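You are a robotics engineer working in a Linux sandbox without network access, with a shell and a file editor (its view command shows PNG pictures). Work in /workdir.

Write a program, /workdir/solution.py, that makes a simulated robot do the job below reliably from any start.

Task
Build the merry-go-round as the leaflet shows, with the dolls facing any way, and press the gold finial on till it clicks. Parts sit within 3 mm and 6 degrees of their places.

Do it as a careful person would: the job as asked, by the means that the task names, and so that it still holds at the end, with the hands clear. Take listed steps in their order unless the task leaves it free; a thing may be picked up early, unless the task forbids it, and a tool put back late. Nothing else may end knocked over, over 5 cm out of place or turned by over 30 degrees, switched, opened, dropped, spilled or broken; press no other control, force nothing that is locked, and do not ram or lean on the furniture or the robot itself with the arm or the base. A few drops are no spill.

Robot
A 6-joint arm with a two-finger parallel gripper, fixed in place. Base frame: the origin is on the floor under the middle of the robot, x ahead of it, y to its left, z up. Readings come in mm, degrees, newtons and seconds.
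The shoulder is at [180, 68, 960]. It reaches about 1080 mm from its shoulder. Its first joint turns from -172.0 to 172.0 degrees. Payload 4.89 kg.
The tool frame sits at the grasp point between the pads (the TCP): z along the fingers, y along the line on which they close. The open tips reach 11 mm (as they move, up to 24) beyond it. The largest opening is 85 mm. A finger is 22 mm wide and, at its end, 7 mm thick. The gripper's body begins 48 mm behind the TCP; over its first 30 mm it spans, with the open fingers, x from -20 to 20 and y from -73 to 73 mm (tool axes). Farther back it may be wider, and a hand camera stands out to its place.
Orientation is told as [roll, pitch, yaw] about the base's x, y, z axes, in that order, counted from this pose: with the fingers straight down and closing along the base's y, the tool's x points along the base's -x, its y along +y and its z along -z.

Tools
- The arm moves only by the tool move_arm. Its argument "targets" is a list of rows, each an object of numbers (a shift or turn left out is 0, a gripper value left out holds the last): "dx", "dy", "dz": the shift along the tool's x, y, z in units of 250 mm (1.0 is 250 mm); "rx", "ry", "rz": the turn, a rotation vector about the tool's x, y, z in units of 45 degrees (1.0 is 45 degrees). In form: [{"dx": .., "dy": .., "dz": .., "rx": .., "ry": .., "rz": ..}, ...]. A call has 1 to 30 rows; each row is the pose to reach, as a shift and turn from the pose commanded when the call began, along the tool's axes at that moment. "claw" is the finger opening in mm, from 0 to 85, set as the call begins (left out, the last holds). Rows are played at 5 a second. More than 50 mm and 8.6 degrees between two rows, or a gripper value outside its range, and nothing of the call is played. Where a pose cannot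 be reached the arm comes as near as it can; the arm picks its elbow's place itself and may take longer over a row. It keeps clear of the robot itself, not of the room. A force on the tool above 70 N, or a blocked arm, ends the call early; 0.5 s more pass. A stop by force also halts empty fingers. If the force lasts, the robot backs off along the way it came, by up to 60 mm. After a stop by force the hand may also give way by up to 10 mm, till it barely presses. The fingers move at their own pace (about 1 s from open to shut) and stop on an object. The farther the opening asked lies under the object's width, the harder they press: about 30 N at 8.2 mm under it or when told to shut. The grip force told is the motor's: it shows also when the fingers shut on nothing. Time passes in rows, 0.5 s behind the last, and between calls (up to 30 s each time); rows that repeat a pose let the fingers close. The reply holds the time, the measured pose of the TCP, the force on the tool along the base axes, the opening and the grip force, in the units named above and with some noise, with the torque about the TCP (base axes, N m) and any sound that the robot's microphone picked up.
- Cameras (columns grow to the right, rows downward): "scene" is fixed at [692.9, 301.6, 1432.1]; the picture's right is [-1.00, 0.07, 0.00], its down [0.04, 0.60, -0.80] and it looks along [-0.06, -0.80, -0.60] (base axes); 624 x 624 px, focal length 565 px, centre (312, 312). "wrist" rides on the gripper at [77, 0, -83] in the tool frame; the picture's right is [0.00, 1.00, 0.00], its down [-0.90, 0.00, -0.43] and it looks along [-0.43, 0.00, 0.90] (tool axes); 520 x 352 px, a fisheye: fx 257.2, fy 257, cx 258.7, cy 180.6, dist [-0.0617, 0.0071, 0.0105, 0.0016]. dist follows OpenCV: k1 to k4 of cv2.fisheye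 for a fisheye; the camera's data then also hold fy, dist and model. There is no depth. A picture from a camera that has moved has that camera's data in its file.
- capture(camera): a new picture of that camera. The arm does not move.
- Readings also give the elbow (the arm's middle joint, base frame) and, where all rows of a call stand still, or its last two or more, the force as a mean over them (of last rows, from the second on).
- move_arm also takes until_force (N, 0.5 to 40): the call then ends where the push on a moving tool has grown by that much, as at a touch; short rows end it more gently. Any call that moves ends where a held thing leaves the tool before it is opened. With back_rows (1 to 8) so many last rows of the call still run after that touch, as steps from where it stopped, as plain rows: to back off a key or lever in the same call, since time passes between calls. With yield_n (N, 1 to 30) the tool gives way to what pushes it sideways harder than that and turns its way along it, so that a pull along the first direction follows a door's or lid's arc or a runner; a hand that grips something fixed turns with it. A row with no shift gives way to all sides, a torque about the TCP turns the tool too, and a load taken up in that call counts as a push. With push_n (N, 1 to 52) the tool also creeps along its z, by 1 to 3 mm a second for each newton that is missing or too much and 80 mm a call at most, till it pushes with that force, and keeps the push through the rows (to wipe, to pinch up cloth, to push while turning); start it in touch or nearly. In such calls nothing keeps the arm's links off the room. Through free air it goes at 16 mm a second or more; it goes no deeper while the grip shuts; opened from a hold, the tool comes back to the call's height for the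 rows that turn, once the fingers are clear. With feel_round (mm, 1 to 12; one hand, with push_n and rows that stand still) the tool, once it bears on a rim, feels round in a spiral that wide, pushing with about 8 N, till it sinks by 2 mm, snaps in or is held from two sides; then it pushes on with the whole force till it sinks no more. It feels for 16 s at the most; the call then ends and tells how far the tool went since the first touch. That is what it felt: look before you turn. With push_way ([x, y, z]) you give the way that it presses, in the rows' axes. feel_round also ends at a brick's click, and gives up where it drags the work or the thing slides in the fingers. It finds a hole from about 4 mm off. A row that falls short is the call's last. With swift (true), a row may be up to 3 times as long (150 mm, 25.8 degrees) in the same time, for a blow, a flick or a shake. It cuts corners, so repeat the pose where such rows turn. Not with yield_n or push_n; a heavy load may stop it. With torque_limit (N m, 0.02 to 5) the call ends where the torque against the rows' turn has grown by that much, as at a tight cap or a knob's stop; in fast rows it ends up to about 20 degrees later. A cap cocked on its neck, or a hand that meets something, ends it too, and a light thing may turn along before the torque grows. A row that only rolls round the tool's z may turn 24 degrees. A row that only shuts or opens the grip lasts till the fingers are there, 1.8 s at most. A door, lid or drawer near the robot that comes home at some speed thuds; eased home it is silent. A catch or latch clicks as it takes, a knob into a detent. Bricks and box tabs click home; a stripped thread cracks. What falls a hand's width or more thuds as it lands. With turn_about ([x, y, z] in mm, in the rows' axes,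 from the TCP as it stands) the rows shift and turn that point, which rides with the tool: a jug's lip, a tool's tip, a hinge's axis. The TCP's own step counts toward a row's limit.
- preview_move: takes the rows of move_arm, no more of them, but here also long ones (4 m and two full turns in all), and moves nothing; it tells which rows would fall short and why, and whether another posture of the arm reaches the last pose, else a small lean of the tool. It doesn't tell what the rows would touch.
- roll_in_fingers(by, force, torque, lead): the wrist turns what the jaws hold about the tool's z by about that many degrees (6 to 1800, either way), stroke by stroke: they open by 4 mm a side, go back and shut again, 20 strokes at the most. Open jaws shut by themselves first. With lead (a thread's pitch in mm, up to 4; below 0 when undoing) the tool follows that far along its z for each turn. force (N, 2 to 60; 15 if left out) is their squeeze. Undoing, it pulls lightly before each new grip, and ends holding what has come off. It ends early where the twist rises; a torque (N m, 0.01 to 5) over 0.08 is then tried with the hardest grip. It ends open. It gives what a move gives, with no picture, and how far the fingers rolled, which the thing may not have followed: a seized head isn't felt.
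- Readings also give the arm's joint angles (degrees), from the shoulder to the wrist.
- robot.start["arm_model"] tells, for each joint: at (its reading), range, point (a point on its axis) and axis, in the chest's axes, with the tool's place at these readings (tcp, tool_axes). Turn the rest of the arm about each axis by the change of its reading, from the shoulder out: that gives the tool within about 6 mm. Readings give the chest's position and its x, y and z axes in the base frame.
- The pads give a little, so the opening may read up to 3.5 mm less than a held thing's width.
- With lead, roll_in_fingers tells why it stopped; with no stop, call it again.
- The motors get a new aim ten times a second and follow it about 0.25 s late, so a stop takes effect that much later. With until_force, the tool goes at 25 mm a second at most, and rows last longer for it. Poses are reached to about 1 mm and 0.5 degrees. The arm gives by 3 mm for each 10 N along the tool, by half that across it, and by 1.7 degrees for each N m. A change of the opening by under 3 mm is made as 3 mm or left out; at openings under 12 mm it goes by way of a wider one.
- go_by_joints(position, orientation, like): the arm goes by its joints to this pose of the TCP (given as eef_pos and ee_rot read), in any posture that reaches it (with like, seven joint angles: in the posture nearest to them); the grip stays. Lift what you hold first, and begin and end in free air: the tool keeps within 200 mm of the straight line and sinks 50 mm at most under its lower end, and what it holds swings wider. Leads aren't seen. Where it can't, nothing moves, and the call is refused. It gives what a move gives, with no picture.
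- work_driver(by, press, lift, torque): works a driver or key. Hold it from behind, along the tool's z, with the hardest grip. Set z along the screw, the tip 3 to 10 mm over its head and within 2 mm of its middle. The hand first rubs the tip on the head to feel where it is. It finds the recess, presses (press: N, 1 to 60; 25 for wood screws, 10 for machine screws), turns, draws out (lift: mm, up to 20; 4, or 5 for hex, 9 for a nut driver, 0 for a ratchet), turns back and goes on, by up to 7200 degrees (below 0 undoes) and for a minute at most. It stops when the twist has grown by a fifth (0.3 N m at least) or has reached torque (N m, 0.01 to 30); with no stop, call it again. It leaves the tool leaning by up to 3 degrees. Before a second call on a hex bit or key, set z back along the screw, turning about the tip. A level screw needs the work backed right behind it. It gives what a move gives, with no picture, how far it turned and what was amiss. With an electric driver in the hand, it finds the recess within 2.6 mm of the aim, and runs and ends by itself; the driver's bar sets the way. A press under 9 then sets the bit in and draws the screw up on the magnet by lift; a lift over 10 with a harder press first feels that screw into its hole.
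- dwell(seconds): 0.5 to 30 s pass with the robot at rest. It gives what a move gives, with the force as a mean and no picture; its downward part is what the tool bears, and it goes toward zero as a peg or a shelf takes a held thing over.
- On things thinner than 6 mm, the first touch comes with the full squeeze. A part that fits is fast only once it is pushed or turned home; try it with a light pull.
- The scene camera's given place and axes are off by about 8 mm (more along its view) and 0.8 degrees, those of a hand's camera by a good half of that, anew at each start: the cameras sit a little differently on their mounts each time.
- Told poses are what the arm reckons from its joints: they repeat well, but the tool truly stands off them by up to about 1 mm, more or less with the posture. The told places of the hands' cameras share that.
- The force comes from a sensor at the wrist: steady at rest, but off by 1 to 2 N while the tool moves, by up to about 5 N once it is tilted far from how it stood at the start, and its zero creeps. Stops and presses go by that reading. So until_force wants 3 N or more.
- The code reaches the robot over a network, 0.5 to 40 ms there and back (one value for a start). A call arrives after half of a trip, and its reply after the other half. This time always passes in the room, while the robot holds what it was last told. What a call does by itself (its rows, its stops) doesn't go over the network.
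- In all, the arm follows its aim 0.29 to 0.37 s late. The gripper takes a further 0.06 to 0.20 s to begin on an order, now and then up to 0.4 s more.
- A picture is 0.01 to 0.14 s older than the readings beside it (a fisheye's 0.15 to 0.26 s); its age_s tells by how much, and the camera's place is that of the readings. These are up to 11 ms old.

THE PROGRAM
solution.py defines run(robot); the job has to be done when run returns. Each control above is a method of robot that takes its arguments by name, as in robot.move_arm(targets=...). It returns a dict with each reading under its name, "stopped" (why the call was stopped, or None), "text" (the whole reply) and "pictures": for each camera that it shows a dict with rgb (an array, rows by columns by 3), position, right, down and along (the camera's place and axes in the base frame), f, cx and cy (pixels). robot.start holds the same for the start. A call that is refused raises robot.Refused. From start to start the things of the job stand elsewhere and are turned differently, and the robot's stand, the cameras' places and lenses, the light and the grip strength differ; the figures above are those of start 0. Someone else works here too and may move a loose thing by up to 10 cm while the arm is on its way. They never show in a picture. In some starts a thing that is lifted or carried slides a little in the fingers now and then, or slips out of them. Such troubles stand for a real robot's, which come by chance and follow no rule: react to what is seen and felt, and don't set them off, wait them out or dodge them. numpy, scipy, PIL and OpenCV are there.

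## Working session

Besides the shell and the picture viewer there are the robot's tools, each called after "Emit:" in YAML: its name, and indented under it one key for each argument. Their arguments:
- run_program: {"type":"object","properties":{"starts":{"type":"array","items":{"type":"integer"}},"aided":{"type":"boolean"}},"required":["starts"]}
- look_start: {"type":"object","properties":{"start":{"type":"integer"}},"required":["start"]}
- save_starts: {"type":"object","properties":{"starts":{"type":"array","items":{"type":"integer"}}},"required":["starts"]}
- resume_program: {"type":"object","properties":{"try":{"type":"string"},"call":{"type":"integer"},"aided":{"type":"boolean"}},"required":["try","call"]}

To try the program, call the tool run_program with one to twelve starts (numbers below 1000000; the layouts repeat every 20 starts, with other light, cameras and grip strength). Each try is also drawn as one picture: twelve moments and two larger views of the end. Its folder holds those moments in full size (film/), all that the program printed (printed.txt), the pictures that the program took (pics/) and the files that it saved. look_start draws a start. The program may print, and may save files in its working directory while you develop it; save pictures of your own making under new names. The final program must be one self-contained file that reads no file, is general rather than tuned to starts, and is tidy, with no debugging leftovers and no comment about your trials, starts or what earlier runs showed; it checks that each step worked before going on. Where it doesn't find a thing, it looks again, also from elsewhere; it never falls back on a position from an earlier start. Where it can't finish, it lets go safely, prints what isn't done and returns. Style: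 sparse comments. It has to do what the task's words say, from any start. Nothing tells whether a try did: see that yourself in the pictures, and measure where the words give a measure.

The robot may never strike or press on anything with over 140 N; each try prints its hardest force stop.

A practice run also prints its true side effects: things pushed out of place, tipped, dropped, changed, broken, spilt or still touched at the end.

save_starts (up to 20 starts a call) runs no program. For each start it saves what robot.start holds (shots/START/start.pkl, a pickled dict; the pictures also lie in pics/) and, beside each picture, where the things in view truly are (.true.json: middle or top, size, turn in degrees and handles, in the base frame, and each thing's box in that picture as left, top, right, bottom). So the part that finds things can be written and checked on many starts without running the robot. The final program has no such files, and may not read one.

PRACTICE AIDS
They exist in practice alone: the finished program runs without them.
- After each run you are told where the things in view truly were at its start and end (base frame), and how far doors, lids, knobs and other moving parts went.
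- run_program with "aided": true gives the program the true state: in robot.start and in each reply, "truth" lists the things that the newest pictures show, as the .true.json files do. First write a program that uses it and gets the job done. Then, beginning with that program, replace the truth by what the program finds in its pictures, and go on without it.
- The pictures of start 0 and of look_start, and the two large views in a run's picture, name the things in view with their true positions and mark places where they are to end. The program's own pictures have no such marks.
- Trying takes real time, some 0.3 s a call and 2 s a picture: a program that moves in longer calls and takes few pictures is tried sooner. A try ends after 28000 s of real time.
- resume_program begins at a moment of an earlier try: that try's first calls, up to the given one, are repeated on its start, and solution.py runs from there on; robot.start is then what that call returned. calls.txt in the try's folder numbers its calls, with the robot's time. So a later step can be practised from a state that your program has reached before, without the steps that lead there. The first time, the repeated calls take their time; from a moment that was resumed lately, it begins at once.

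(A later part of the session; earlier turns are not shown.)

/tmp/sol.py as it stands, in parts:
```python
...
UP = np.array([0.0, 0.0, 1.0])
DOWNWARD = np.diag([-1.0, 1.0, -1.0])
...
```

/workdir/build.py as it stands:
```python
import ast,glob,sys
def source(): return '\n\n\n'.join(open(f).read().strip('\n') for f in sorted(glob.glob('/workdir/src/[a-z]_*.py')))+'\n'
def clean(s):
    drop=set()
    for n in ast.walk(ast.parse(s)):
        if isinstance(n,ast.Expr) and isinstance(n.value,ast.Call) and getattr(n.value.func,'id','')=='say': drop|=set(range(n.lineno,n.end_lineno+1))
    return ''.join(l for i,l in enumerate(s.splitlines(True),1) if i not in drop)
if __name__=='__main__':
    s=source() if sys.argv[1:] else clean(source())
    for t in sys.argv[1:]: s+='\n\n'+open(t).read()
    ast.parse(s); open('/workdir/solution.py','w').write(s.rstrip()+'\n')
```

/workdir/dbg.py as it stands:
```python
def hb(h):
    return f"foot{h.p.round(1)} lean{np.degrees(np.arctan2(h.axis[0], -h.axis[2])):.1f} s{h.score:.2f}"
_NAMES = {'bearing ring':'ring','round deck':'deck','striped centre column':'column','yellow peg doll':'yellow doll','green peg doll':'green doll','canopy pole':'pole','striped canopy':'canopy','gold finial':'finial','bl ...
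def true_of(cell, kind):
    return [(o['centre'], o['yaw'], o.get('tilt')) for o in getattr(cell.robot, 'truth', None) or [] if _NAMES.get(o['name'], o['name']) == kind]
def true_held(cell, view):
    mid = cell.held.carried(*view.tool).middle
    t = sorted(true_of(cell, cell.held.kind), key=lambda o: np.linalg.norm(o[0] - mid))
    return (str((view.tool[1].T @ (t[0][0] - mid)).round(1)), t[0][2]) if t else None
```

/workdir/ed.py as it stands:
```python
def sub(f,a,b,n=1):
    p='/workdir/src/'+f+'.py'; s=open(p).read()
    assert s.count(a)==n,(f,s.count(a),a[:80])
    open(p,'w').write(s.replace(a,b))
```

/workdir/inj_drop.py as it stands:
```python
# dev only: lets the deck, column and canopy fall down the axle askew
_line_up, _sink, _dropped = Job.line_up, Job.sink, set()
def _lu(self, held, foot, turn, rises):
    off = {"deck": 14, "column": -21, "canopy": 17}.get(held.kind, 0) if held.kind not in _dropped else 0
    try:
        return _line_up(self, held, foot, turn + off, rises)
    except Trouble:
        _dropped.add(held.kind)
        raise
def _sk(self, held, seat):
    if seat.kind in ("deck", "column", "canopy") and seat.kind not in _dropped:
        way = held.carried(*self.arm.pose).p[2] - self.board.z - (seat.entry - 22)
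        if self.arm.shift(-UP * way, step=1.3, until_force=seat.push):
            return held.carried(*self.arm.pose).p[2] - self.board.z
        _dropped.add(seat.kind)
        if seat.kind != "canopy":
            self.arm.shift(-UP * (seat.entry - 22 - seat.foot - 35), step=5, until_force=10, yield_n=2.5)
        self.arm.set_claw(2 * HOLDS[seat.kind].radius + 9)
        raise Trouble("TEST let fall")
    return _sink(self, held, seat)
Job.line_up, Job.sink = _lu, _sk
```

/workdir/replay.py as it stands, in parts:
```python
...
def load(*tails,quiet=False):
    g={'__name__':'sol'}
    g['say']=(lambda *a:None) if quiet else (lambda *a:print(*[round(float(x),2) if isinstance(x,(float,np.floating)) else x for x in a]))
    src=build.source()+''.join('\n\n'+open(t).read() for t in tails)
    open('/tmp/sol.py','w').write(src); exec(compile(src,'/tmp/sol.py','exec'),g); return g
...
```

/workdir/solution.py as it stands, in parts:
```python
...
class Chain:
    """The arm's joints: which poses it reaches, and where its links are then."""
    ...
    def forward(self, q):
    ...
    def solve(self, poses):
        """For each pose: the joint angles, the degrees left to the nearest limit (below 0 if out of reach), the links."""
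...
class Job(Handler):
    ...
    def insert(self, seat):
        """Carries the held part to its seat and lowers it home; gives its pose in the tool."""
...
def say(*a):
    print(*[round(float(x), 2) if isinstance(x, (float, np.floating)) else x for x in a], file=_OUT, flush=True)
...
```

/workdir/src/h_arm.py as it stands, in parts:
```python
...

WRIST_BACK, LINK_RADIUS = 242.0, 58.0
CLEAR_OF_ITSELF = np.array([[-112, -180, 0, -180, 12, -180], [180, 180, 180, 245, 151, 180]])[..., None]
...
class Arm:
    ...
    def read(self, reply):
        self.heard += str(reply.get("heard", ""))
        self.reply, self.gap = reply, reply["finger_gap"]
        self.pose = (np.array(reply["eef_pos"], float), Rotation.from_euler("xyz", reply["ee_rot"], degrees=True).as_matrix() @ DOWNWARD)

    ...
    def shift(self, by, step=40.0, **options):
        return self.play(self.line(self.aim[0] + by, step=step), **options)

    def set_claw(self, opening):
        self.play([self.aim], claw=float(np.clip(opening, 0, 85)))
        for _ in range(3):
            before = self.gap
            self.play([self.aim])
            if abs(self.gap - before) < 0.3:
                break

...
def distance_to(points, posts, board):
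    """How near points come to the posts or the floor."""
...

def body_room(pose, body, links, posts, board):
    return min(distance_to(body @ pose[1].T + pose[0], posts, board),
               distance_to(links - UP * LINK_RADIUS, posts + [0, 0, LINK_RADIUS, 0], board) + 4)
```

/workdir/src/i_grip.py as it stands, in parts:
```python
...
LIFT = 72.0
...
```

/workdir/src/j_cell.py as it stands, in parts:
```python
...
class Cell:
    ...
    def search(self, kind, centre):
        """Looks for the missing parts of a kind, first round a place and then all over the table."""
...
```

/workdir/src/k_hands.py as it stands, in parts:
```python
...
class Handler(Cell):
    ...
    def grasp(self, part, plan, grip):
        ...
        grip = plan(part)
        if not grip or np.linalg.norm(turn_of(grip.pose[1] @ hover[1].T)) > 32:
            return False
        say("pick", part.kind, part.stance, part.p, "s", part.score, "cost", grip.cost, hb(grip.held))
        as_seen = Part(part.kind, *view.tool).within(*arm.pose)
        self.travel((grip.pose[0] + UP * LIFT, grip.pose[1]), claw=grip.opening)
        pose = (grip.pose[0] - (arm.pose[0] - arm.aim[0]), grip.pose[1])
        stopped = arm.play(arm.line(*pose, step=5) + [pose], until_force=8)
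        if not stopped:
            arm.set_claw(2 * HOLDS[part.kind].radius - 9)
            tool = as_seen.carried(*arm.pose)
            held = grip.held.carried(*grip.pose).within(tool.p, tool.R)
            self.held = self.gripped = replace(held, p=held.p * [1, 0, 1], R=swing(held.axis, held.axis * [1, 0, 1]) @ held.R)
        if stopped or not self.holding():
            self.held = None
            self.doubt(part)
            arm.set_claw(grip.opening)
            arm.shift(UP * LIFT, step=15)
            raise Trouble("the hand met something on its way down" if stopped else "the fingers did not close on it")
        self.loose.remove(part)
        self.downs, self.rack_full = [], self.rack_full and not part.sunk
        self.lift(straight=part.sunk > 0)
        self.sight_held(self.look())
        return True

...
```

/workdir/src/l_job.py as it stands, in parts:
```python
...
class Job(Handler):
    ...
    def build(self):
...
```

```bash
cd /workdir && for s in 114 106 119 108; do echo "== $s"; grep "^stripes\|^back out\|^sits column\|^sits canopy" runs/025_start$s/trace.txt | awk '{if($1=="sits") printf "%s:%s  ", $2,$NF; else if ($1=="stripes") printf "[STRIPES %s %s] ", $2,$3; else printf "[BACK] "}'; echo; grep -A9 "^stripes" runs/025_start$s/trace.txt | grep -o "F \[[^]]*\]" | tr -d 'F[],' | awk '{m=sqrt($1*$1+$2*$2); if(m>M)M=m} END{print "max side force",M}'; done; grep -B14 -A3 "TROUBLE red tub the hand met" runs/025_start114/trace.txt | cut -c1-190
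```

```text
== 114
column:-18.5  column:-18.5  [STRIPES column -18.5] column:-0.5  column:-0.0  column:0.0  column:0.0  canopy:17.0  [STRIPES canopy 17.0] canopy:-0.0  
max side force 3.17648
== 106
[BACK] column:28.0  column:28.0  [STRIPES column 28.0] column:0.0  column:-0.0  canopy:17.5  [STRIPES canopy 17.5] canopy:-0.5  
max side force 1.43178
== 119
[BACK] column:-15.0  column:-15.0  [STRIPES column -15.0] column:-0.5  column:0.5  column:0.5  canopy:17.5  [STRIPES canopy 17.5] canopy:-0.0  
max side force 7.0214
== 108
column:-15.0  column:-15.0  [STRIPES column -14.5] column:-0.5  column:-0.5  canopy:17.0  [STRIPES canopy 17.0] canopy:-0.0  
max side force 2.02485
  #228 capture
   stock red tub [1071.06 -295.09  744.36] -> [1070.75 -295.75  745.25] 0.9
   stock pole [ 995.99 -290.35  747.62] -> [ 995.97 -290.74  747.76] 0.8
  #229 t500.6 n11 {'claw': 85} [989.6, -299.2, 874.9] [0.2, 55.4, -130.2] F [-2.4, -1.8, 2.0] g 84.8 0.1  MF[-2.73, -1.79, 1.78]  
  #230 capture
   stock red tub [1070.75 -295.75  745.25] -> [1070.94 -295.3   744.54] 0.82
   stock pole [ 964.22 -258.93  747.65] -> [ 964.42 -258.79  747.63] 0.71
   stock pole [ 995.97 -290.74  747.76] -> [ 995.85 -290.03  747.62] 0.68
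pick pole upright [ 995.85 -290.03  747.62] s 0.84 cost 36.38 foot[-41.5  -0.   41.6] lean56.0 s0.84
  #231 t504.5 n3 {'claw': np.int64(28)} [989.6, -299.0, 875.1] [0.1, 55.4, -130.3] F [-2.8, -2.5, 1.6] g 27.6 0.0  MF[-2.62, -2.16, 1.73]  
  #232 t507.4 n15 {'until_force': 8} [993.3, -295.4, 846.7] [3.0, 55.7, -127.5] F [-3.0, -2.4, 1.6] g 27.6 0.2 stopped in row 12: the arm was blocked (forearm on something outside); the comm
  #233 t508.2 n1 {'claw': 28.0} [993.3, -295.5, 846.8] [3.0, 55.7, -127.4] F [-3.0, -1.8, 1.8] g 27.6 0.1  MF[-2.92, -1.97, 1.86] ['the forearm leant on something, up to 12 N', 'hardest pres
  #234 t509.1 n1  [993.3, -295.4, 846.8] [3.0, 55.7, -127.4] F [-2.9, -2.3, 1.8] g 27.6 0.1  MF[-2.93, -1.97, 1.85] ['the forearm leant on something, up to 10 N', 'hardest press of base, tru
  #235 t510.7 n5  [993.6, -296.9, 916.3] [2.7, 55.7, -127.7] F [-2.4, -1.8, 2.2] g 27.6 0.1   ['the forearm leant on something, up to 10 N', 'hardest press of base, trunk or arm so far: 79 N
TROUBLE red tub the hand met something on its way down
===== Seat(kind='red tub', foot=36, entry=42, drop=0, radius=56.0, angle=180, push=4.0) 235
  #236 t514.5 n9 {'claw': 85} [987.6, -296.6, 876.9] [-0.6, 49.7, 179.7] F [-2.4, -1.2, -0.5] g 85.2 0.0   ['hardest press of base, trunk or arm so far: 79 N', 'stops so far: 1'] 
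  #237 t515.8 n3  [987.5, -296.5, 858.9] [-0.5, 49.7, 179.8] F [-2.5, -1.2, 0.1] g 85.2 0.0  MF[-2.57, -0.96, -0.09] ['hardest press of base, trunk or arm so far: 79 N', 'stops so far: 1'] 
```

```bash
cd /workdir && grep "#232 \|#233 " runs/025_start114/trace.txt | cut -c100-600; ls runs/025_start114/film; cat > /tmp/q.py <<'EOF'
import sys; sys.path.insert(0,'/workdir')
import pickle, numpy as np, os
os.chdir('/tmp')
import solution as S
np.set_printoptions(precision=0,suppress=True,linewidth=200)
L=pickle.load(open('/workdir/runs/025_start114/replies.pkl','rb'))
ch=S.Chain(L[0][2]); print(ch.points)
for n in (229,231,232,235):
    r=L[n][2]
    pose=(np.array(r['eef_pos'],float),S.Rotation.from_euler('xyz',r['ee_rot'],degrees=True).as_matrix()@S.DOWNWARD)
    q,sp,links=ch.solve([pose]); print(n,r['joint angles'],r['elbow'],sp)
    if n==232: print(ch.forward(q)[2][0]); print(links[0])
EOF
./py /tmp/q.py; grep -n "^board\|^leaflet\|^plinth\|^calib" runs/025_start114/trace.txt | head -5; grep -l "leant\|was blocked" runs/*/trace.txt
```

```text
 g 27.6 0.2 stopped in row 12: the arm was blocked (forearm on something outside); the commanded pose is now the measured one  ['the forearm leant on something, up to 80 N', 'hardest press of base, trunk or arm so far: 79 N', 'stops so far: 1'] 
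.6 0.1  MF[-2.92, -1.97, 1.86] ['the forearm leant on something, up to 12 N', 'hardest press of base, trunk or arm so far: 79 N', 'stops so far: 1'] 
00_0s.png
01_45s.png
02_94s.png
03_139s.png
04_198s.png
05_281s.png
06_447s.png
07_619s.png
08_765s.png
09_893s.png
10_1102s.png
11_1251s.png
[[  60.   -0.  960.]
 [ 133.  117.  960.]
 [ 144.  -44. 1374.]
 [ 464. -241. 1264.]
 [ 531. -133. 1264.]
 [ 616. -186. 1164.]]
229 [-37.8, 79.7, 0.0, 14.7, 98.2, 34.7, 94.5] [394.9, -251.1, 1035.9] [5.]
231 [-37.8, 79.8, 0.0, 14.6, 98.0, 34.7, 94.5] [394.9, -251.1, 1035.9] [5.]
232 [-37.5, 81.3, 0.0, 16.1, 102.6, 34.4, 94.3] [398.0, -250.0, 1023.9] [7.]
[[  60.   -0.  960.]
 [ 144.  109.  960.]
 [ 397. -250. 1027.]
 [ 705. -486.  974.]
 [ 783. -385.  974.]
 [ 916. -384.  927.]]
[[ 862. -446.  983.]
 [ 822. -416.  978.]
 [ 783. -385.  974.]
 [ 744. -436.  974.]
 [ 705. -486.  974.]
 [ 659. -451.  982.]
 [ 613. -415.  990.]
 [ 551. -368. 1000.]]
235 [-37.6, 79.2, 0.0, 10.3, 94.5, 34.4, 94.3] [395.0, -249.0, 1039.8] [-0.]
15:calibration 807 0.22 [ 638.49 -477.52  747.55 -135.01]
20:board [ 638.48 -477.5   747.64 -135.01] felt 747.64
22:plinth [ 670.42 -509.35  747.64] missing {}
runs/025_start114/trace.txt
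```

View /workdir/runs/025_start114/film.png

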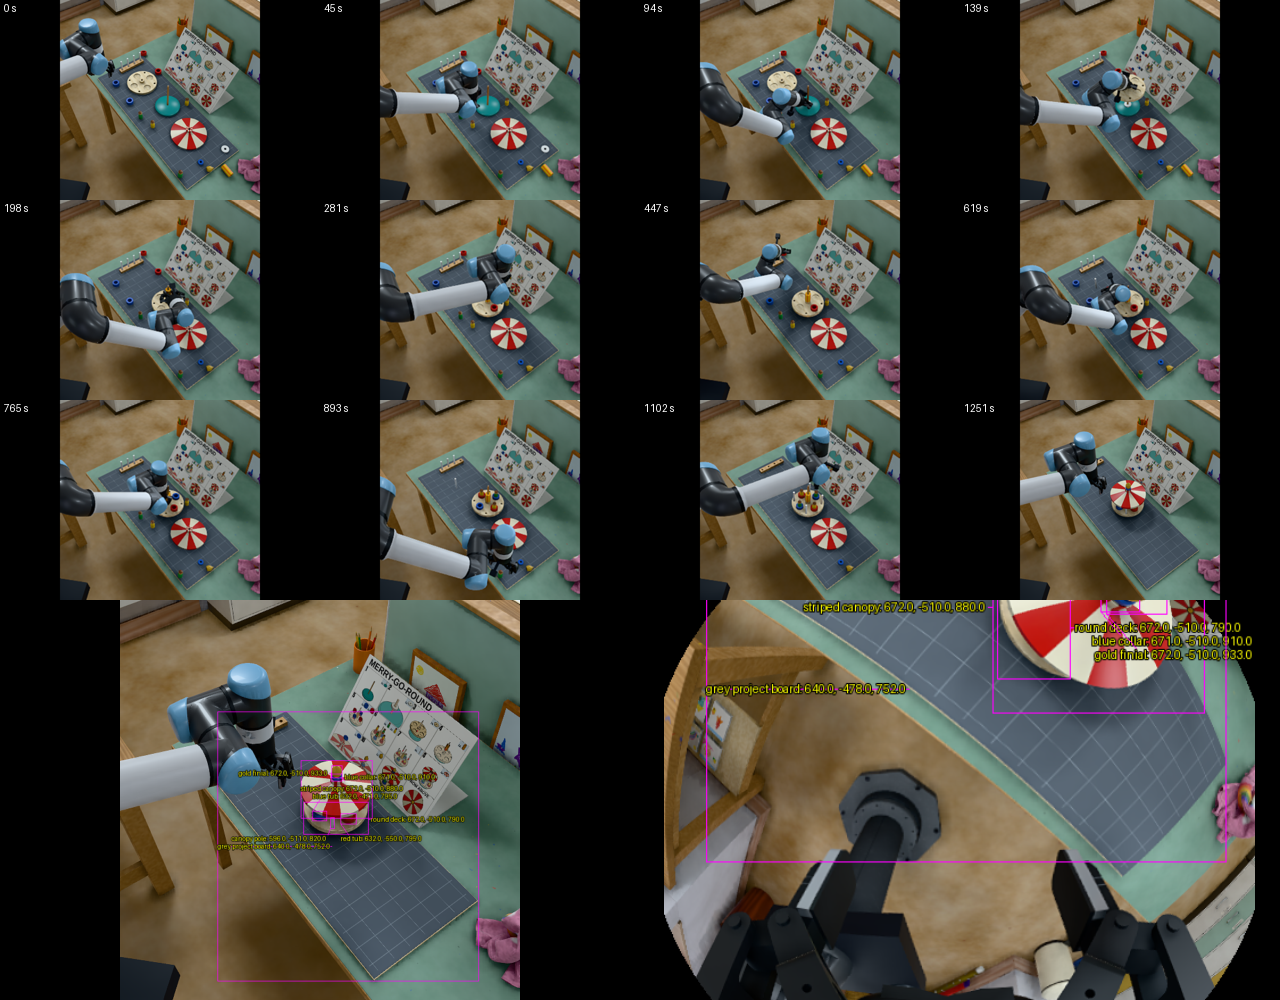

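```bash
cd /workdir && cat dry.py | head -70; echo ----; cat dev.py | head -60; nproc
```

```text
"""dry.py RUN N tails: replay N calls, then let every move succeed (pictures repeat): finds crashes and planning dead ends."""
from replay import *
class Dry(Replay):
    def __getattr__(s,name):
        rec=Replay.__getattr__(s,name)
        def call(**k):
            if s.n<s.upto:
                r=rec(**k)
                if name=='capture': s.pic=r
                else: s.last=r; s.p=np.array(r['eef_pos']); s.R=Ro.from_euler('xyz',r['ee_rot'],degrees=True).as_matrix()@np.diag([-1.,1,-1])
                return r
            if name=='capture': return s.pic
            if name=='move_arm':
                prev=np.zeros(6)
                for t in k['targets']:
                    x=np.array([t[a] for a in('dx','dy','dz','rx','ry','rz')])*[250,250,250,45,45,45]
                    assert np.linalg.norm(x[:3]-prev[:3])<=50 and (Ro.from_rotvec(x[3:],degrees=True)*Ro.from_rotvec(prev[3:],degrees=True).inv()).magnitude()<np.radians(8.6),'row too long'; prev=x
                s.p=s.p+s.R@x[:3]; s.R=s.R@Ro.from_rotvec(x[3:],degrees=True).as_matrix()
            s.last=dict(s.last,eef_pos=s.p.tolist(),ee_rot=Ro.from_matrix(s.R@np.diag([-1.,1,-1])).as_euler('xyz',degrees=True).tolist(),stopped=None,finger_gap=k.get('claw',s.last['finger_gap']))
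            return s.last
        return call
g=load(*sys.argv[3:]); g['run'](Dry(sys.argv[1],int(sys.argv[2]),False))
----
import build,pickle,json,glob,time
exec(compile(build.source(),'main','exec'))
np.set_printoptions(precision=2,suppress=True,linewidth=200)
STARTS=(0,1,3,4,8,11,12,14,16,18)
def truth(s): return json.load(open(f'shots/{s%20}/pics/000_scene.true.json'))['things']
def true_board(s):
    p=[o for o in truth(s) if o['name']=='canopy pole'][0]['centre']; return Board([p[0]-262,p[1]-283.3,748,-135])
def tool_of(r): return np.array(r['eef_pos'],float),Rotation.from_euler('xyz',r['ee_rot'],degrees=True).as_matrix()@DOWNWARD
def save(path,im): cv2.imwrite(path,np.clip(im,0,255).astype(np.uint8)[...,::-1])
_L={}
def log(s):
    if s not in _L: _L[s]=pickle.load(open(f'runs/005_start{s}/log.pkl','rb'))
    return _L[s]
def grid(ims,cols):
    h=max(i.shape[0] for i in ims);w=max(i.shape[1] for i in ims)
    ims=[np.pad(i,((0,h-i.shape[0]),(0,w-i.shape[1]),(0,0))) for i in ims]; ims+=[ims[0]*0]*(-len(ims)%cols)
    return np.vstack([np.hstack(ims[i:i+cols]) for i in range(0,len(ims),cols)])
def views_of(s,n=None,mount=np.zeros(6)): return [View(l['pic'],mount,tool_of(l['r']),l['r']['finger_gap']) for l in log(s)[:n]]
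def scene_of(s): return View(pickle.load(open(f'shots/{s}/start.pkl','rb'))['pictures']['scene'])
CAL=pickle.load(open('cal.pkl','rb'))
def calviews(s):
    m,x=CAL[s]; b=Board(x); vs=views_of(s,None,m); g=np.full(3,110.)
    for v in vs: v.balance(b,g); g=v.grey
    return vs,b
NAMES={'bearing ring':'ring','round deck':'deck','striped centre column':'column','yellow peg doll':'yellow doll','green peg doll':'green doll','canopy pole':'pole','striped canopy':'canopy','gold finial':'finial','blue collar':'collar'}
def true_parts(s):
    out=[]
    for o in truth(s):
        k=NAMES.get(o['name'],o['name']); R=rot(UP*o['yaw'])
        out.append((Part(k,np.array(o['centre'])-UP*SHAPES[k].height/2,R),o['tilt']))
    return out
def draw(v,parts,scale=4,box=None,size=None):
    if box is None:
        uv=v.project(np.vstack([p.world(np.vstack(p.shape.skins)) for p in parts])); box=np.r_[uv.min(0)-8,uv.max(0)+8]
    x0,y0,x1,y1=np.clip(np.round(box),0,[v.rgb.shape[1],v.rgb.shape[0]]*2).astype(int)
    if size: scale=size/max(x1-x0,y1-y0)
    im=cv2.resize(v.rgb[y0:y1,x0:x1],None,fx=scale,fy=scale,interpolation=cv2.INTER_CUBIC).clip(0,255).astype(np.uint8)
    for p in parts:
        for c,pts,uv,n in contour_points(v,p,3):
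            for a in (uv-[x0,y0]+.5)*scale-.5: cv2.circle(im,tuple(np.round(a*16).astype(int).clip(-30000,30000).tolist()),20,(255,0,255) if c else (0,255,255),-1,cv2.LINE_AA,4)
    return im
def sees(v,p,maxd=330):
    uv=v.project(p.middle[None]); return v.shows(uv)[0] and np.linalg.norm(p.middle-v.p)<maxd
import replay as _rp
def runviews(run,mount,board):
    """{call number: View} of a recorded try"""
    L=pickle.load(open(f'/workdir/runs/{run}/replies.pkl','rb')); st=_rp.unpack(L[0][2]); w=View(st['pictures']['wrist']); p,R=tool_of(st)
    cam=(R.T@(w.told_p-p),R.T@w.told_R); out={}; gap=85; g=np.full(3,110.)
    for n,(nm,k,r) in enumerate(L):
        if isinstance(r,str) or n==0: continue
        if nm!='capture': gap=r['finger_gap']; continue
        pic=_rp.unpack(r)['pictures'].get('wrist')
        if pic is None: continue
        t=View(pic); R=t.told_R@cam[1].T; v=View(pic,np.array(mount),(t.told_p-R@cam[0],R),gap); v.balance(board,g); g=v.grey; v.truth=r.get('truth'); out[n]=v
    return out
def runcal(run):
    import re
    t=open(f'/workdir/runs/{run}/trace.txt').read(); f=lambda s:np.array(s.split(),float)
    m=f(re.findall(r'^mount \[(.*?)\]',t,re.M)[-1]); bx=re.findall(r'^board \[(.*?)\] felt ([\d.]+)',t,re.M)[-1]; x=f(bx[0]); x[2]=float(bx[1]); b=Board(x)
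    return runviews(run,m,b),b
2
```

```bash
cd /workdir && cat replay.py; sed -n 60,100p dev.py; ls -d runs/0{18,19,20,21}_start* | sed 's/runs.//' | tr '\n' ' '
```

```text
"""replay.py RUN [tails..] : runs the current source on a try's recorded replies (then dry: moves succeed, pictures blank)."""
import sys,pickle,build,os
import numpy as np, cv2
from scipy.spatial.transform import Rotation as Ro
np.set_printoptions(precision=2,suppress=True,linewidth=200)
class End(BaseException): pass
def unpack(r):
    r=dict(r); r['pictures']={k:dict(v,rgb=cv2.imdecode(v['rgb'],1)) for k,v in (r.get('pictures') or {}).items()}; return r
class Replay:
    class Refused(Exception): pass
    def __init__(s,run,upto=None,warn=True):
        s.log=pickle.load(open(f'/workdir/runs/{run}/replies.pkl','rb')); s.start=unpack(s.log[0][2]); s.n=0; s.upto=upto or len(s.log)-1; s.truth=s.start.get('truth'); s.warn=warn
    def __getattr__(s,name):
        def call(**k):
            s.n+=1
            if s.n>s.upto: raise End('end of record at %d %s'%(s.n,name))
            nm,kk,r=s.log[s.n]
            if nm!=name: raise End(f'diverged at {s.n}: {name} vs {nm}')
            if name=='move_arm' and s.warn:
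                a,b=k['targets'][-1],kk['targets'][-1]; d=max(abs(a[x]-b[x]) for x in a)
                if d>0.02: print('  (call',s.n,'differs by',round(d,3),')')
            if isinstance(r,str): raise s.Refused(r)
            if r.get('truth'): s.truth=r['truth']
            return unpack(r)
        return call
def load(*tails,quiet=False):
    g={'__name__':'sol'}
    g['say']=(lambda *a:None) if quiet else (lambda *a:print(*[round(float(x),2) if isinstance(x,(float,np.floating)) else x for x in a]))
    src=build.source()+''.join('\n\n'+open(t).read() for t in tails)
    open('/tmp/sol.py','w').write(src); exec(compile(src,'/tmp/sol.py','exec'),g); return g
def frames(e):
    tb=e.__traceback__; out={}
    while tb: out[tb.tb_frame.f_code.co_name]=tb.tb_frame.f_locals; tb=tb.tb_next
    return out
def upto(run,n=None,*tails,quiet=True):
    g=load(*tails,quiet=quiet); r=Replay(run,n,not quiet)
    try: g['run'](r)
    except BaseException as e:
        print('ended:',repr(e)); return g,frames(e),r
    return g,{},r
if __name__=='__main__':
    g=load(*sys.argv[2:])
    try: g['run'](Replay(sys.argv[1]))
    except End as e: print(e)
    return runviews(run,m,b),b
def heldset(runs):
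    out=[]
    for run in runs:
        for d in pickle.load(open(f'runs/{run}/held.pkl','rb')):
            pic=dict(d['pic'],rgb=cv2.imdecode(d['pic']['rgb'],1)); v=View(pic,d['mount'],d['tool'],d['gap']); v.grey=d['grey']
            d['view']=v; d['held']=Part(d['kind'],d['p'],d['R']); out.append(d)
    return out
def say(*a): print(*[round(float(x),2) if isinstance(x,(float,np.floating)) else x for x in a])
exec(open('/workdir/dbg.py').read())
def jobat(run,n):
    S=pickle.load(open(f'/workdir/runs/{run}/state{n}.pkl','rb'))
    class R: start=S['start']; truth=S['truth']; n=0
    j=Job(R); j.board=Board(S['board']); j.mount=S['mount']; j.loose=[Part(*p) for p in S['loose']]; j.held=S['held'] and Part(*S['held']); j.done=[SEATS[i] for i in S['done']]
    j.centre,j.turn,j.fixtures,j.rack,j.grey=S['centre'],S['turn'],S['fixtures'],S['rack'],S['grey']; j.arm.aim,j.arm.pose,j.arm.gap=S['aim'],S['pose'],S['gap']; j.rebuild(); return j
018_start45 018_start49 018_start50 018_start60 018_start62 018_start63 018_start76 018_start78 019_start45 019_start49 019_start50 019_start60 019_start63 019_start78 020_start60 020_start81 020_start82 020_start85 020_start87 020_start89 020_start93 020_start99 021_start60 021_start82 021_start85 021_start89 021_start93 021_start99 
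```

```bash
cd /workdir && cat > /tmp/e3.py <<'EOF'
import sys,glob; sys.path.insert(0,'/workdir')
from ed import sub
f=[p.split('/')[-1][:-3] for p in glob.glob('/workdir/src/[a-z]_*.py') if 'def body_room' in open(p).read()][0]
sub(f,'''distance_to(links - UP * LINK_RADIUS, posts + [0, 0, LINK_RADIUS, 0], board) + 4)''','''distance_to(links - UP * LINK_RADIUS, posts + [0, 0, LINK_RADIUS, 0], board))''')
sub(f,'WRIST_BACK, LINK_RADIUS = 242.0, 58.0','WRIST_BACK, LINK_RADIUS = 242.0, 54.0')
EOF
python3 /tmp/e3.py; grep -n "LINK_RADIUS" src/*.py | cut -c1-170; cat > t_links.py <<'EOF'
"""closest approach of the links to the axle's top in recorded tries (side, below)"""
import sys,glob,pickle,re,numpy as np,build
g={}; exec(build.clean(build.source()),g); globals().update(g)
np.set_printoptions(precision=0,suppress=True,linewidth=200)
out=[]
for f in sorted(sum([glob.glob(f'runs/{r}_start*/replies.pkl') for r in sys.argv[1:]],[])):
    t=open(f.replace('replies.pkl','trace.txt')).read(); m=re.search(r'^plinth \[(.*?)\]',t,re.M)
    if not m: continue
    c=np.array(m[1].split(),float); L=pickle.load(open(f,'rb')); ch=Chain(L[0][2])
    rs=[(n,r) for n,(nm,k,r) in enumerate(L) if nm=='move_arm' and not isinstance(r,str)]
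    poses=[(np.array(r['eef_pos'],float),Rotation.from_euler('xyz',r['ee_rot'],degrees=True).as_matrix()@DOWNWARD) for n,r in rs]
    links=ch.solve(poses)[2]; side=np.hypot(*(links-c)[...,:2].transpose(2,0,1))-5; below=links[...,2]-c[2]-178
    d=np.hypot((side-54).clip(0),(below-54).clip(0)); i,j=np.unravel_index(d.argmin(),d.shape)
    out.append((round(d[i,j],1),f.split('/')[1],rs[i][0],int(j),round(side[i,j]),round(below[i,j])))
for o in sorted(out)[:14]: print(o)
print(len(out))
EOF
./py t_links.py 015 016 017 018 019 020 021 024 025
```

```text
src/h_arm.py:5:WRIST_BACK, LINK_RADIUS = 242.0, 54.0
src/h_arm.py:153:    posts = posts[(posts[:, 3] > low[2] - 30) & (np.maximum(low[:2] - posts[:, :2], posts[:, :2] - high[:2]).max(1) < posts[:, 2] + 30 + LINK_RADIUS)]
src/h_arm.py:172:               distance_to(links - UP * LINK_RADIUS, posts + [0, 0, LINK_RADIUS, 0], board))
(np.float64(0.0), '025_start114', 232, 4, 37, 48)
(np.float64(7.7), '018_start49', 1253, 1, 62, 27)
(np.float64(17.6), '015_start30', 35, 0, 72, 15)
(np.float64(22.9), '017_start72', 49, 3, 32, 77)
(np.float64(24.4), '017_start74', 68, 0, 78, 18)
(np.float64(25.4), '017_start71', 46, 3, 51, 79)
(np.float64(25.8), '015_start31', 67, 3, 48, 80)
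(np.float64(29.7), '018_start62', 60, 3, 45, 84)
(np.float64(30.6), '025_start106', 99, 4, 48, 85)
(np.float64(30.7), '021_start82', 53, 3, 43, 85)
(np.float64(31.0), '017_start62', 49, 3, 41, 85)
(np.float64(31.6), '020_start82', 49, 3, 42, 86)
(np.float64(33.9), '020_start81', 221, 0, 88, -16)
(np.float64(34.0), '020_start99', 49, 3, 71, 84)
72
```

```bash
cd /workdir && cat > /tmp/e4.py <<'EOF'
import sys,glob; sys.path.insert(0,'/workdir')
from ed import sub
sub('k_hands','''            arm.set_claw(grip.opening)
            arm.shift(UP * LIFT, step=15)
''','''            if not stopped:
                arm.set_claw(grip.opening)
            arm.shift(UP * LIFT, step=15)
''')
EOF
python3 /tmp/e4.py; ls runs/*/state*.pkl | tr '\n' ' '; cat st.py | head -20; (timeout 500 ./py replay.py 025_start114 dbg.py inj_drop.py 2>&1 | tail -12 | cut -c1-170)
```

```text
runs/015_start30/state492.pkl runs/015_start33/state534.pkl runs/015_start38/state138.pkl runs/016_start49/state498.pkl runs/016_start55/state427.pkl runs/016_start58/state389.pkl runs/016_start61/state382.pkl runs/016_start64/state428.pkl runs/017_start45/state475.pkl runs/017_start76/state286.pkl runs/017_start76/state288.pkl runs/019_start49/state130.pkl """st.py RUN N SNAP: replays with a source snapshot up to call N and pickles the job's state (plain data)"""
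import sys,pickle,replay,numpy as np
run,n=sys.argv[1],int(sys.argv[2])
src=open(f'runs/{run}/solution.py').read().split('import pickle as _pickle')[0]
g={'__name__':'sol','say':lambda *a:None}; exec(compile(src,'/tmp/sol_st.py','exec'),g)
r=replay.Replay(run,n,False)
try: g['run'](r)
except replay.End as e: fr=replay.frames(e)
j=fr['run']['job']; P=lambda p:p and (p.kind,p.p,p.R,p.score,p.stance,p.sunk)
pickle.dump(dict(start=r.start,board=j.board.x,mount=j.mount,loose=[P(p) for p in j.loose],held=P(j.held),done=[g['SEATS'].index(s) for s in j.done],centre=j.centre,turn=j.turn,fixtures=j.fixtures,rack=j.rack,aim=j.arm.aim,pose=j.arm.pose,gap=j.arm.gap,grey=j.grey,truth=r.truth),open(f'runs/{run}/state{n}.pkl','wb'))
sits red tub 0 s 0.82 off [-0.68  0.58 -0.23] tilt 0.06 turn 
===== Seat(kind='red tub', foot=36, entry=42, drop=0, radius=56.0, angle=180, push=4.0) 155
   stock red tub [1070.31 -295.44  744.36] -> [1070.61 -295.47  745.51] 0.91
   stock pole [ 964.6  -257.82  746.92] -> [ 964.07 -258.95  747.66] 0.69
   stock pole [ 996.3  -290.27  747.64] -> [ 996.23 -289.96  748.12] 0.82
   stock red tub [1070.61 -295.47  745.51] -> [1071.15 -295.06  744.48] 0.84
   stock pole [ 964.07 -258.95  747.66] -> [ 964.98 -259.28  747.61] 0.7
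   stock pole [ 996.23 -289.96  748.12] -> [ 996.31 -290.47  747.63] 0.65
   stock red tub [1071.15 -295.06  744.48] -> [1070.51 -295.35  745.59] 0.89
   stock pole [ 996.31 -290.47  747.63] -> [ 996.88 -289.73  747.94] 0.81
  (call 179 differs by 0.887 )
diverged at 180: move_arm vs capture
```

```bash
cd /workdir && awk '/===== Seat\(kind=.red tub., foot=36, entry=42, drop=0, radius=56.0, angle=180/{f=1} /===== Seat\(kind=.blue/{f=0} f' runs/025_start114/trace.txt | grep "^pick\|TROUBLE\|=====\|^shift\|^set\|found" | cut -c1-150; (for st in "016_start49 498" "016_start55 427"; do timeout 560 ./py t_cover.py $st 100 5 > "/tmp/cov_new_${st// /_}.txt" 2>&1 & done; wait; tail -n 14 /tmp/cov_new_*.txt | cut -c1-400)
```

```text
===== Seat(kind='red tub', foot=36, entry=42, drop=0, radius=56.0, angle=180, push=4.0) 155
pick pole upright [ 995.85 -290.03  747.62] s 0.84 cost 36.38 foot[-41.5  -0.   41.6] lean56.0 s0.84
TROUBLE red tub the hand met something on its way down
===== Seat(kind='red tub', foot=36, entry=42, drop=0, radius=56.0, angle=180, push=4.0) 235
pick pole upright [ 996.09 -290.69  747.6 ] s 0.86 cost 26.23 foot[-27.    0.   55.5] lean30.0 s0.86
pick red tub leaning [1071.2  -295.31  744.67] s 0.92 cost 36.29 foot[-18.9   0.   26.9] lean56.0 s0.92
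TROUBLE red tub it has slid in the fingers
===== Seat(kind='red tub', foot=36, entry=42, drop=0, radius=56.0, angle=180, push=4.0) 294
pick red tub upright [ 767.1  -387.35  747.5 ] s 0.88 cost 8.53 foot[-2.   0.  31.3] lean0.0 s0.88
TROUBLE red tub a move was stopped in row 8: the held thing left the tool; the commanded pose is now the measured one
   found red tub upright [ 765.82 -387.05  747.21] 0.88
===== Seat(kind='red tub', foot=36, entry=42, drop=0, radius=56.0, angle=180, push=4.0) 307
pick red tub upright [ 765.94 -387.07  747.68] s 0.88 cost 6.93 foot[-2.  -0.  31.3] lean0.0 s0.88
==> /tmp/cov_new_016_start49_498.txt <==
green doll lying lying [314. 184.] dir -15 reach 896 fix 37 inset -14
finial lying lying [-133.   71.] dir 285 reach 743 fix 145 inset 99
{('column', 'up', 'shift'): 1, ('finial', 'lying', 'NONE'): 1, ('finial', 'lying', 'shift'): 1, ('green doll', 'lying', 'NONE'): 1, ('red tub', 'inv', 'shift'): 5} 100

==> /tmp/cov_new_016_start55_427.txt <==
{('column', 'lying', 'shift'): 1, ('green doll', 'lying', 'shift'): 1, ('pole', 'lying', 'shift'): 1, ('red tub', 'inv', 'shift'): 5, ('red tub', 'lying', 'shift'): 1} 100
```

```bash
cd /workdir && sed 's/^import sys$/import sys,dev\ndev.body_room=lambda pose,body,links,posts,board: min(distance_to(body@pose[1].T+pose[0],posts,board),distance_to(links-UP*58,posts+[0,0,58,0],board)+4)/' t_cover.py > t_cover_old.py && (timeout 560 ./py t_cover_old.py 016_start49 498 100 5 > /tmp/cov_old.txt 2>&1 & python3 build.py; ./py audit.py 2>&1 | tail -8; wait; cut -c1-400 /tmp/cov_old.txt); diff <(cat snap/022.py) solution.py
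```

```text
Traceback (most recent call last):
  File "/workdir/audit.py", line 37, in <module>
    for run in sorted(glob.glob(f'runs/{sys.argv[1]}_start*'),key=lambda r:int(r.split('start')[1])):
                                        ~~~~~~~~^^^
IndexError: list index out of range
green doll lying lying [314. 184.] dir -15 reach 896 fix 37 inset -14
finial lying lying [-133.   71.] dir 285 reach 743 fix 145 inset 99
{('column', 'up', 'shift'): 1, ('finial', 'lying', 'NONE'): 1, ('finial', 'lying', 'shift'): 1, ('green doll', 'lying', 'NONE'): 1, ('red tub', 'inv', 'shift'): 5} 100
912c912
< WRIST_BACK, LINK_RADIUS = 242.0, 58.0
---
> WRIST_BACK, LINK_RADIUS = 242.0, 54.0
1079c1079
<                distance_to(links - UP * LINK_RADIUS, posts + [0, 0, LINK_RADIUS, 0], board) + 4)
---
>                distance_to(links - UP * LINK_RADIUS, posts + [0, 0, LINK_RADIUS, 0], board))
1250c1250
<         self.mount, self.grey, self.board = np.zeros(6), np.full(3, 110.0), None
---
>         self.mount, self.grey, self.board, self.hover = np.zeros(6), np.full(3, 110.0), None, (p, R)
1334a1335,1341
>         self.hover = pose
> 
>     def back_out(self):
>         """Returns to where the hand last hovered if the arm is too stretched or cramped to rise straight."""
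>         arm, (p, R) = self.arm, self.arm.aim
>         if apart(p, self.hover[0]) < 30 and arm.chain.solve([arm.aim, (np.r_[p[:2], self.hover[0][2]], R)])[1].min() < -6:
>             arm.play(arm.line(*self.hover, step=5) + [self.hover], until_force=12)
1587c1594,1595
<             arm.set_claw(grip.opening)
---
>             if not stopped:
>                 arm.set_claw(grip.opening)
1676a1685,1689
>     @property
>     def rise(self):
>         """How far the hand rises from here to be clear of the toy."""
>         return max(AXLE_TOP + 20 - self.foot, 60)
> 
1746c1759
<         """Looks at the toy from several sides, also where it has been pushed; gives the views."""
---
>         """Looks at the toy from several sides and gives the views; it may have been pushed, or covered by a part that fell home."""
1748,1753c1761,1773
<         if not self.sight_toy(views):
<             grid = [np.array([x, y, 0.0]) for x in range(-100, 101, 20) for y in range(-100, 101, 20)]
<             self.sight_toy(views[:1], grid, (14, 8, 4))
<             if not self.sight_toy(views):
<                 raise Trouble("the toy is not to be seen")
<         return views
---
>         grid = [np.array([x, y, 0.0]) for x in range(-100, 101, 20) for y in range(-100, 101, 20)]
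>         covers = [seat for seat in self.pending()[:1] if seat.kind in ("deck", "canopy") and self.missing()[seat.kind] > 0]
>         done, centre, turn = list(self.done), self.centre, self.turn
>         for pushed, cover in itertools.product((False, True), [None] + covers):
>             if cover:
>                 self.settle(cover)
>             if pushed:
>                 self.sight_toy(views[:1], grid, (14, 8, 4))
>             if self.sight_toy(views):
>                 return views
>             self.done, self.centre, self.turn = list(done), centre, turn
>             self.rebuild()
>         raise Trouble("the toy is not to be seen")
1878a1899,1917
>     def square_stripes(self, seat, views):
>         """Turns a striped part on the axle if it has fallen home askew."""
>         arm, hold, seen = self.arm, HOLDS[seat.kind], read_turn(self.home(seat), views)
>         if abs(wrap(bearing(seen.R[:, 0]) - self.turn, seen.shape.period)) < 4:
>             return
>         grip = plan_grip(arm, seen, self.goals(seat)[:1], hold.leans, self.posts(self.built[-1:]), self.ground())
>         if not grip:
>             raise Trouble("it sits askew and the hand cannot get at it")
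>         self.travel((grip.pose[0] + UP * seat.rise, grip.pose[1]), claw=grip.opening)
>         pose = (grip.pose[0] - (arm.pose[0] - arm.aim[0]), grip.pose[1])
>         arm.go(arm.line(*pose, step=5) + [pose], until_force=8)
>         arm.set_claw(2 * hold.radius - 9)
>         self.held = seen.within(*arm.pose)
>         self.line_up(self.held, seen.p, self.turn, (3, 3, 3))
>         self.sink(self.held, seat)
>         self.release(seat.rise)
>         if not self.sits(seat, [self.look()]):
>             raise Trouble("it does not sit after the turn")
> 
1912c1951
<         self.release(max(AXLE_TOP + 20 - seat.foot, 60))
---
>         self.release(seat.rise)
1955a1995
>         self.back_out()
1970a2011,2012
>             if seat in self.done and seat.kind in ("column", "canopy"):
>                 self.square_stripes(seat, views)
```

```bash
cd /workdir && python3 build.py && cp solution.py snap/026.py && grep -c "say(" solution.py; awk 'length>150' solution.py | wc -l; tail -22 solution.py
```

```text
0
0
    def stand_clear(self):
        """Sets down what the hand holds and draws back from the table."""
        arm = self.arm
        if self.held and self.holding():
            self.set_down()
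        self.held = None
        self.travel((self.board.world([0, -170, 300]), attitude(yaw_of(arm.aim[1]))))


def run(robot):
    job = Job(robot)
    try:
        job.build()
    except (Stuck, Trouble) as problem:
        print(f"Stopped: {problem}.")
    try:
        if job.board:
            job.stand_clear()
    except (Stuck, Trouble) as problem:
        print(f"The hand could not draw back: {problem}.")
    left = [seat.kind for seat in job.pending()]
    print(f"Not done: {', '.join(left)}." if left else "The merry-go-round is built.")
```

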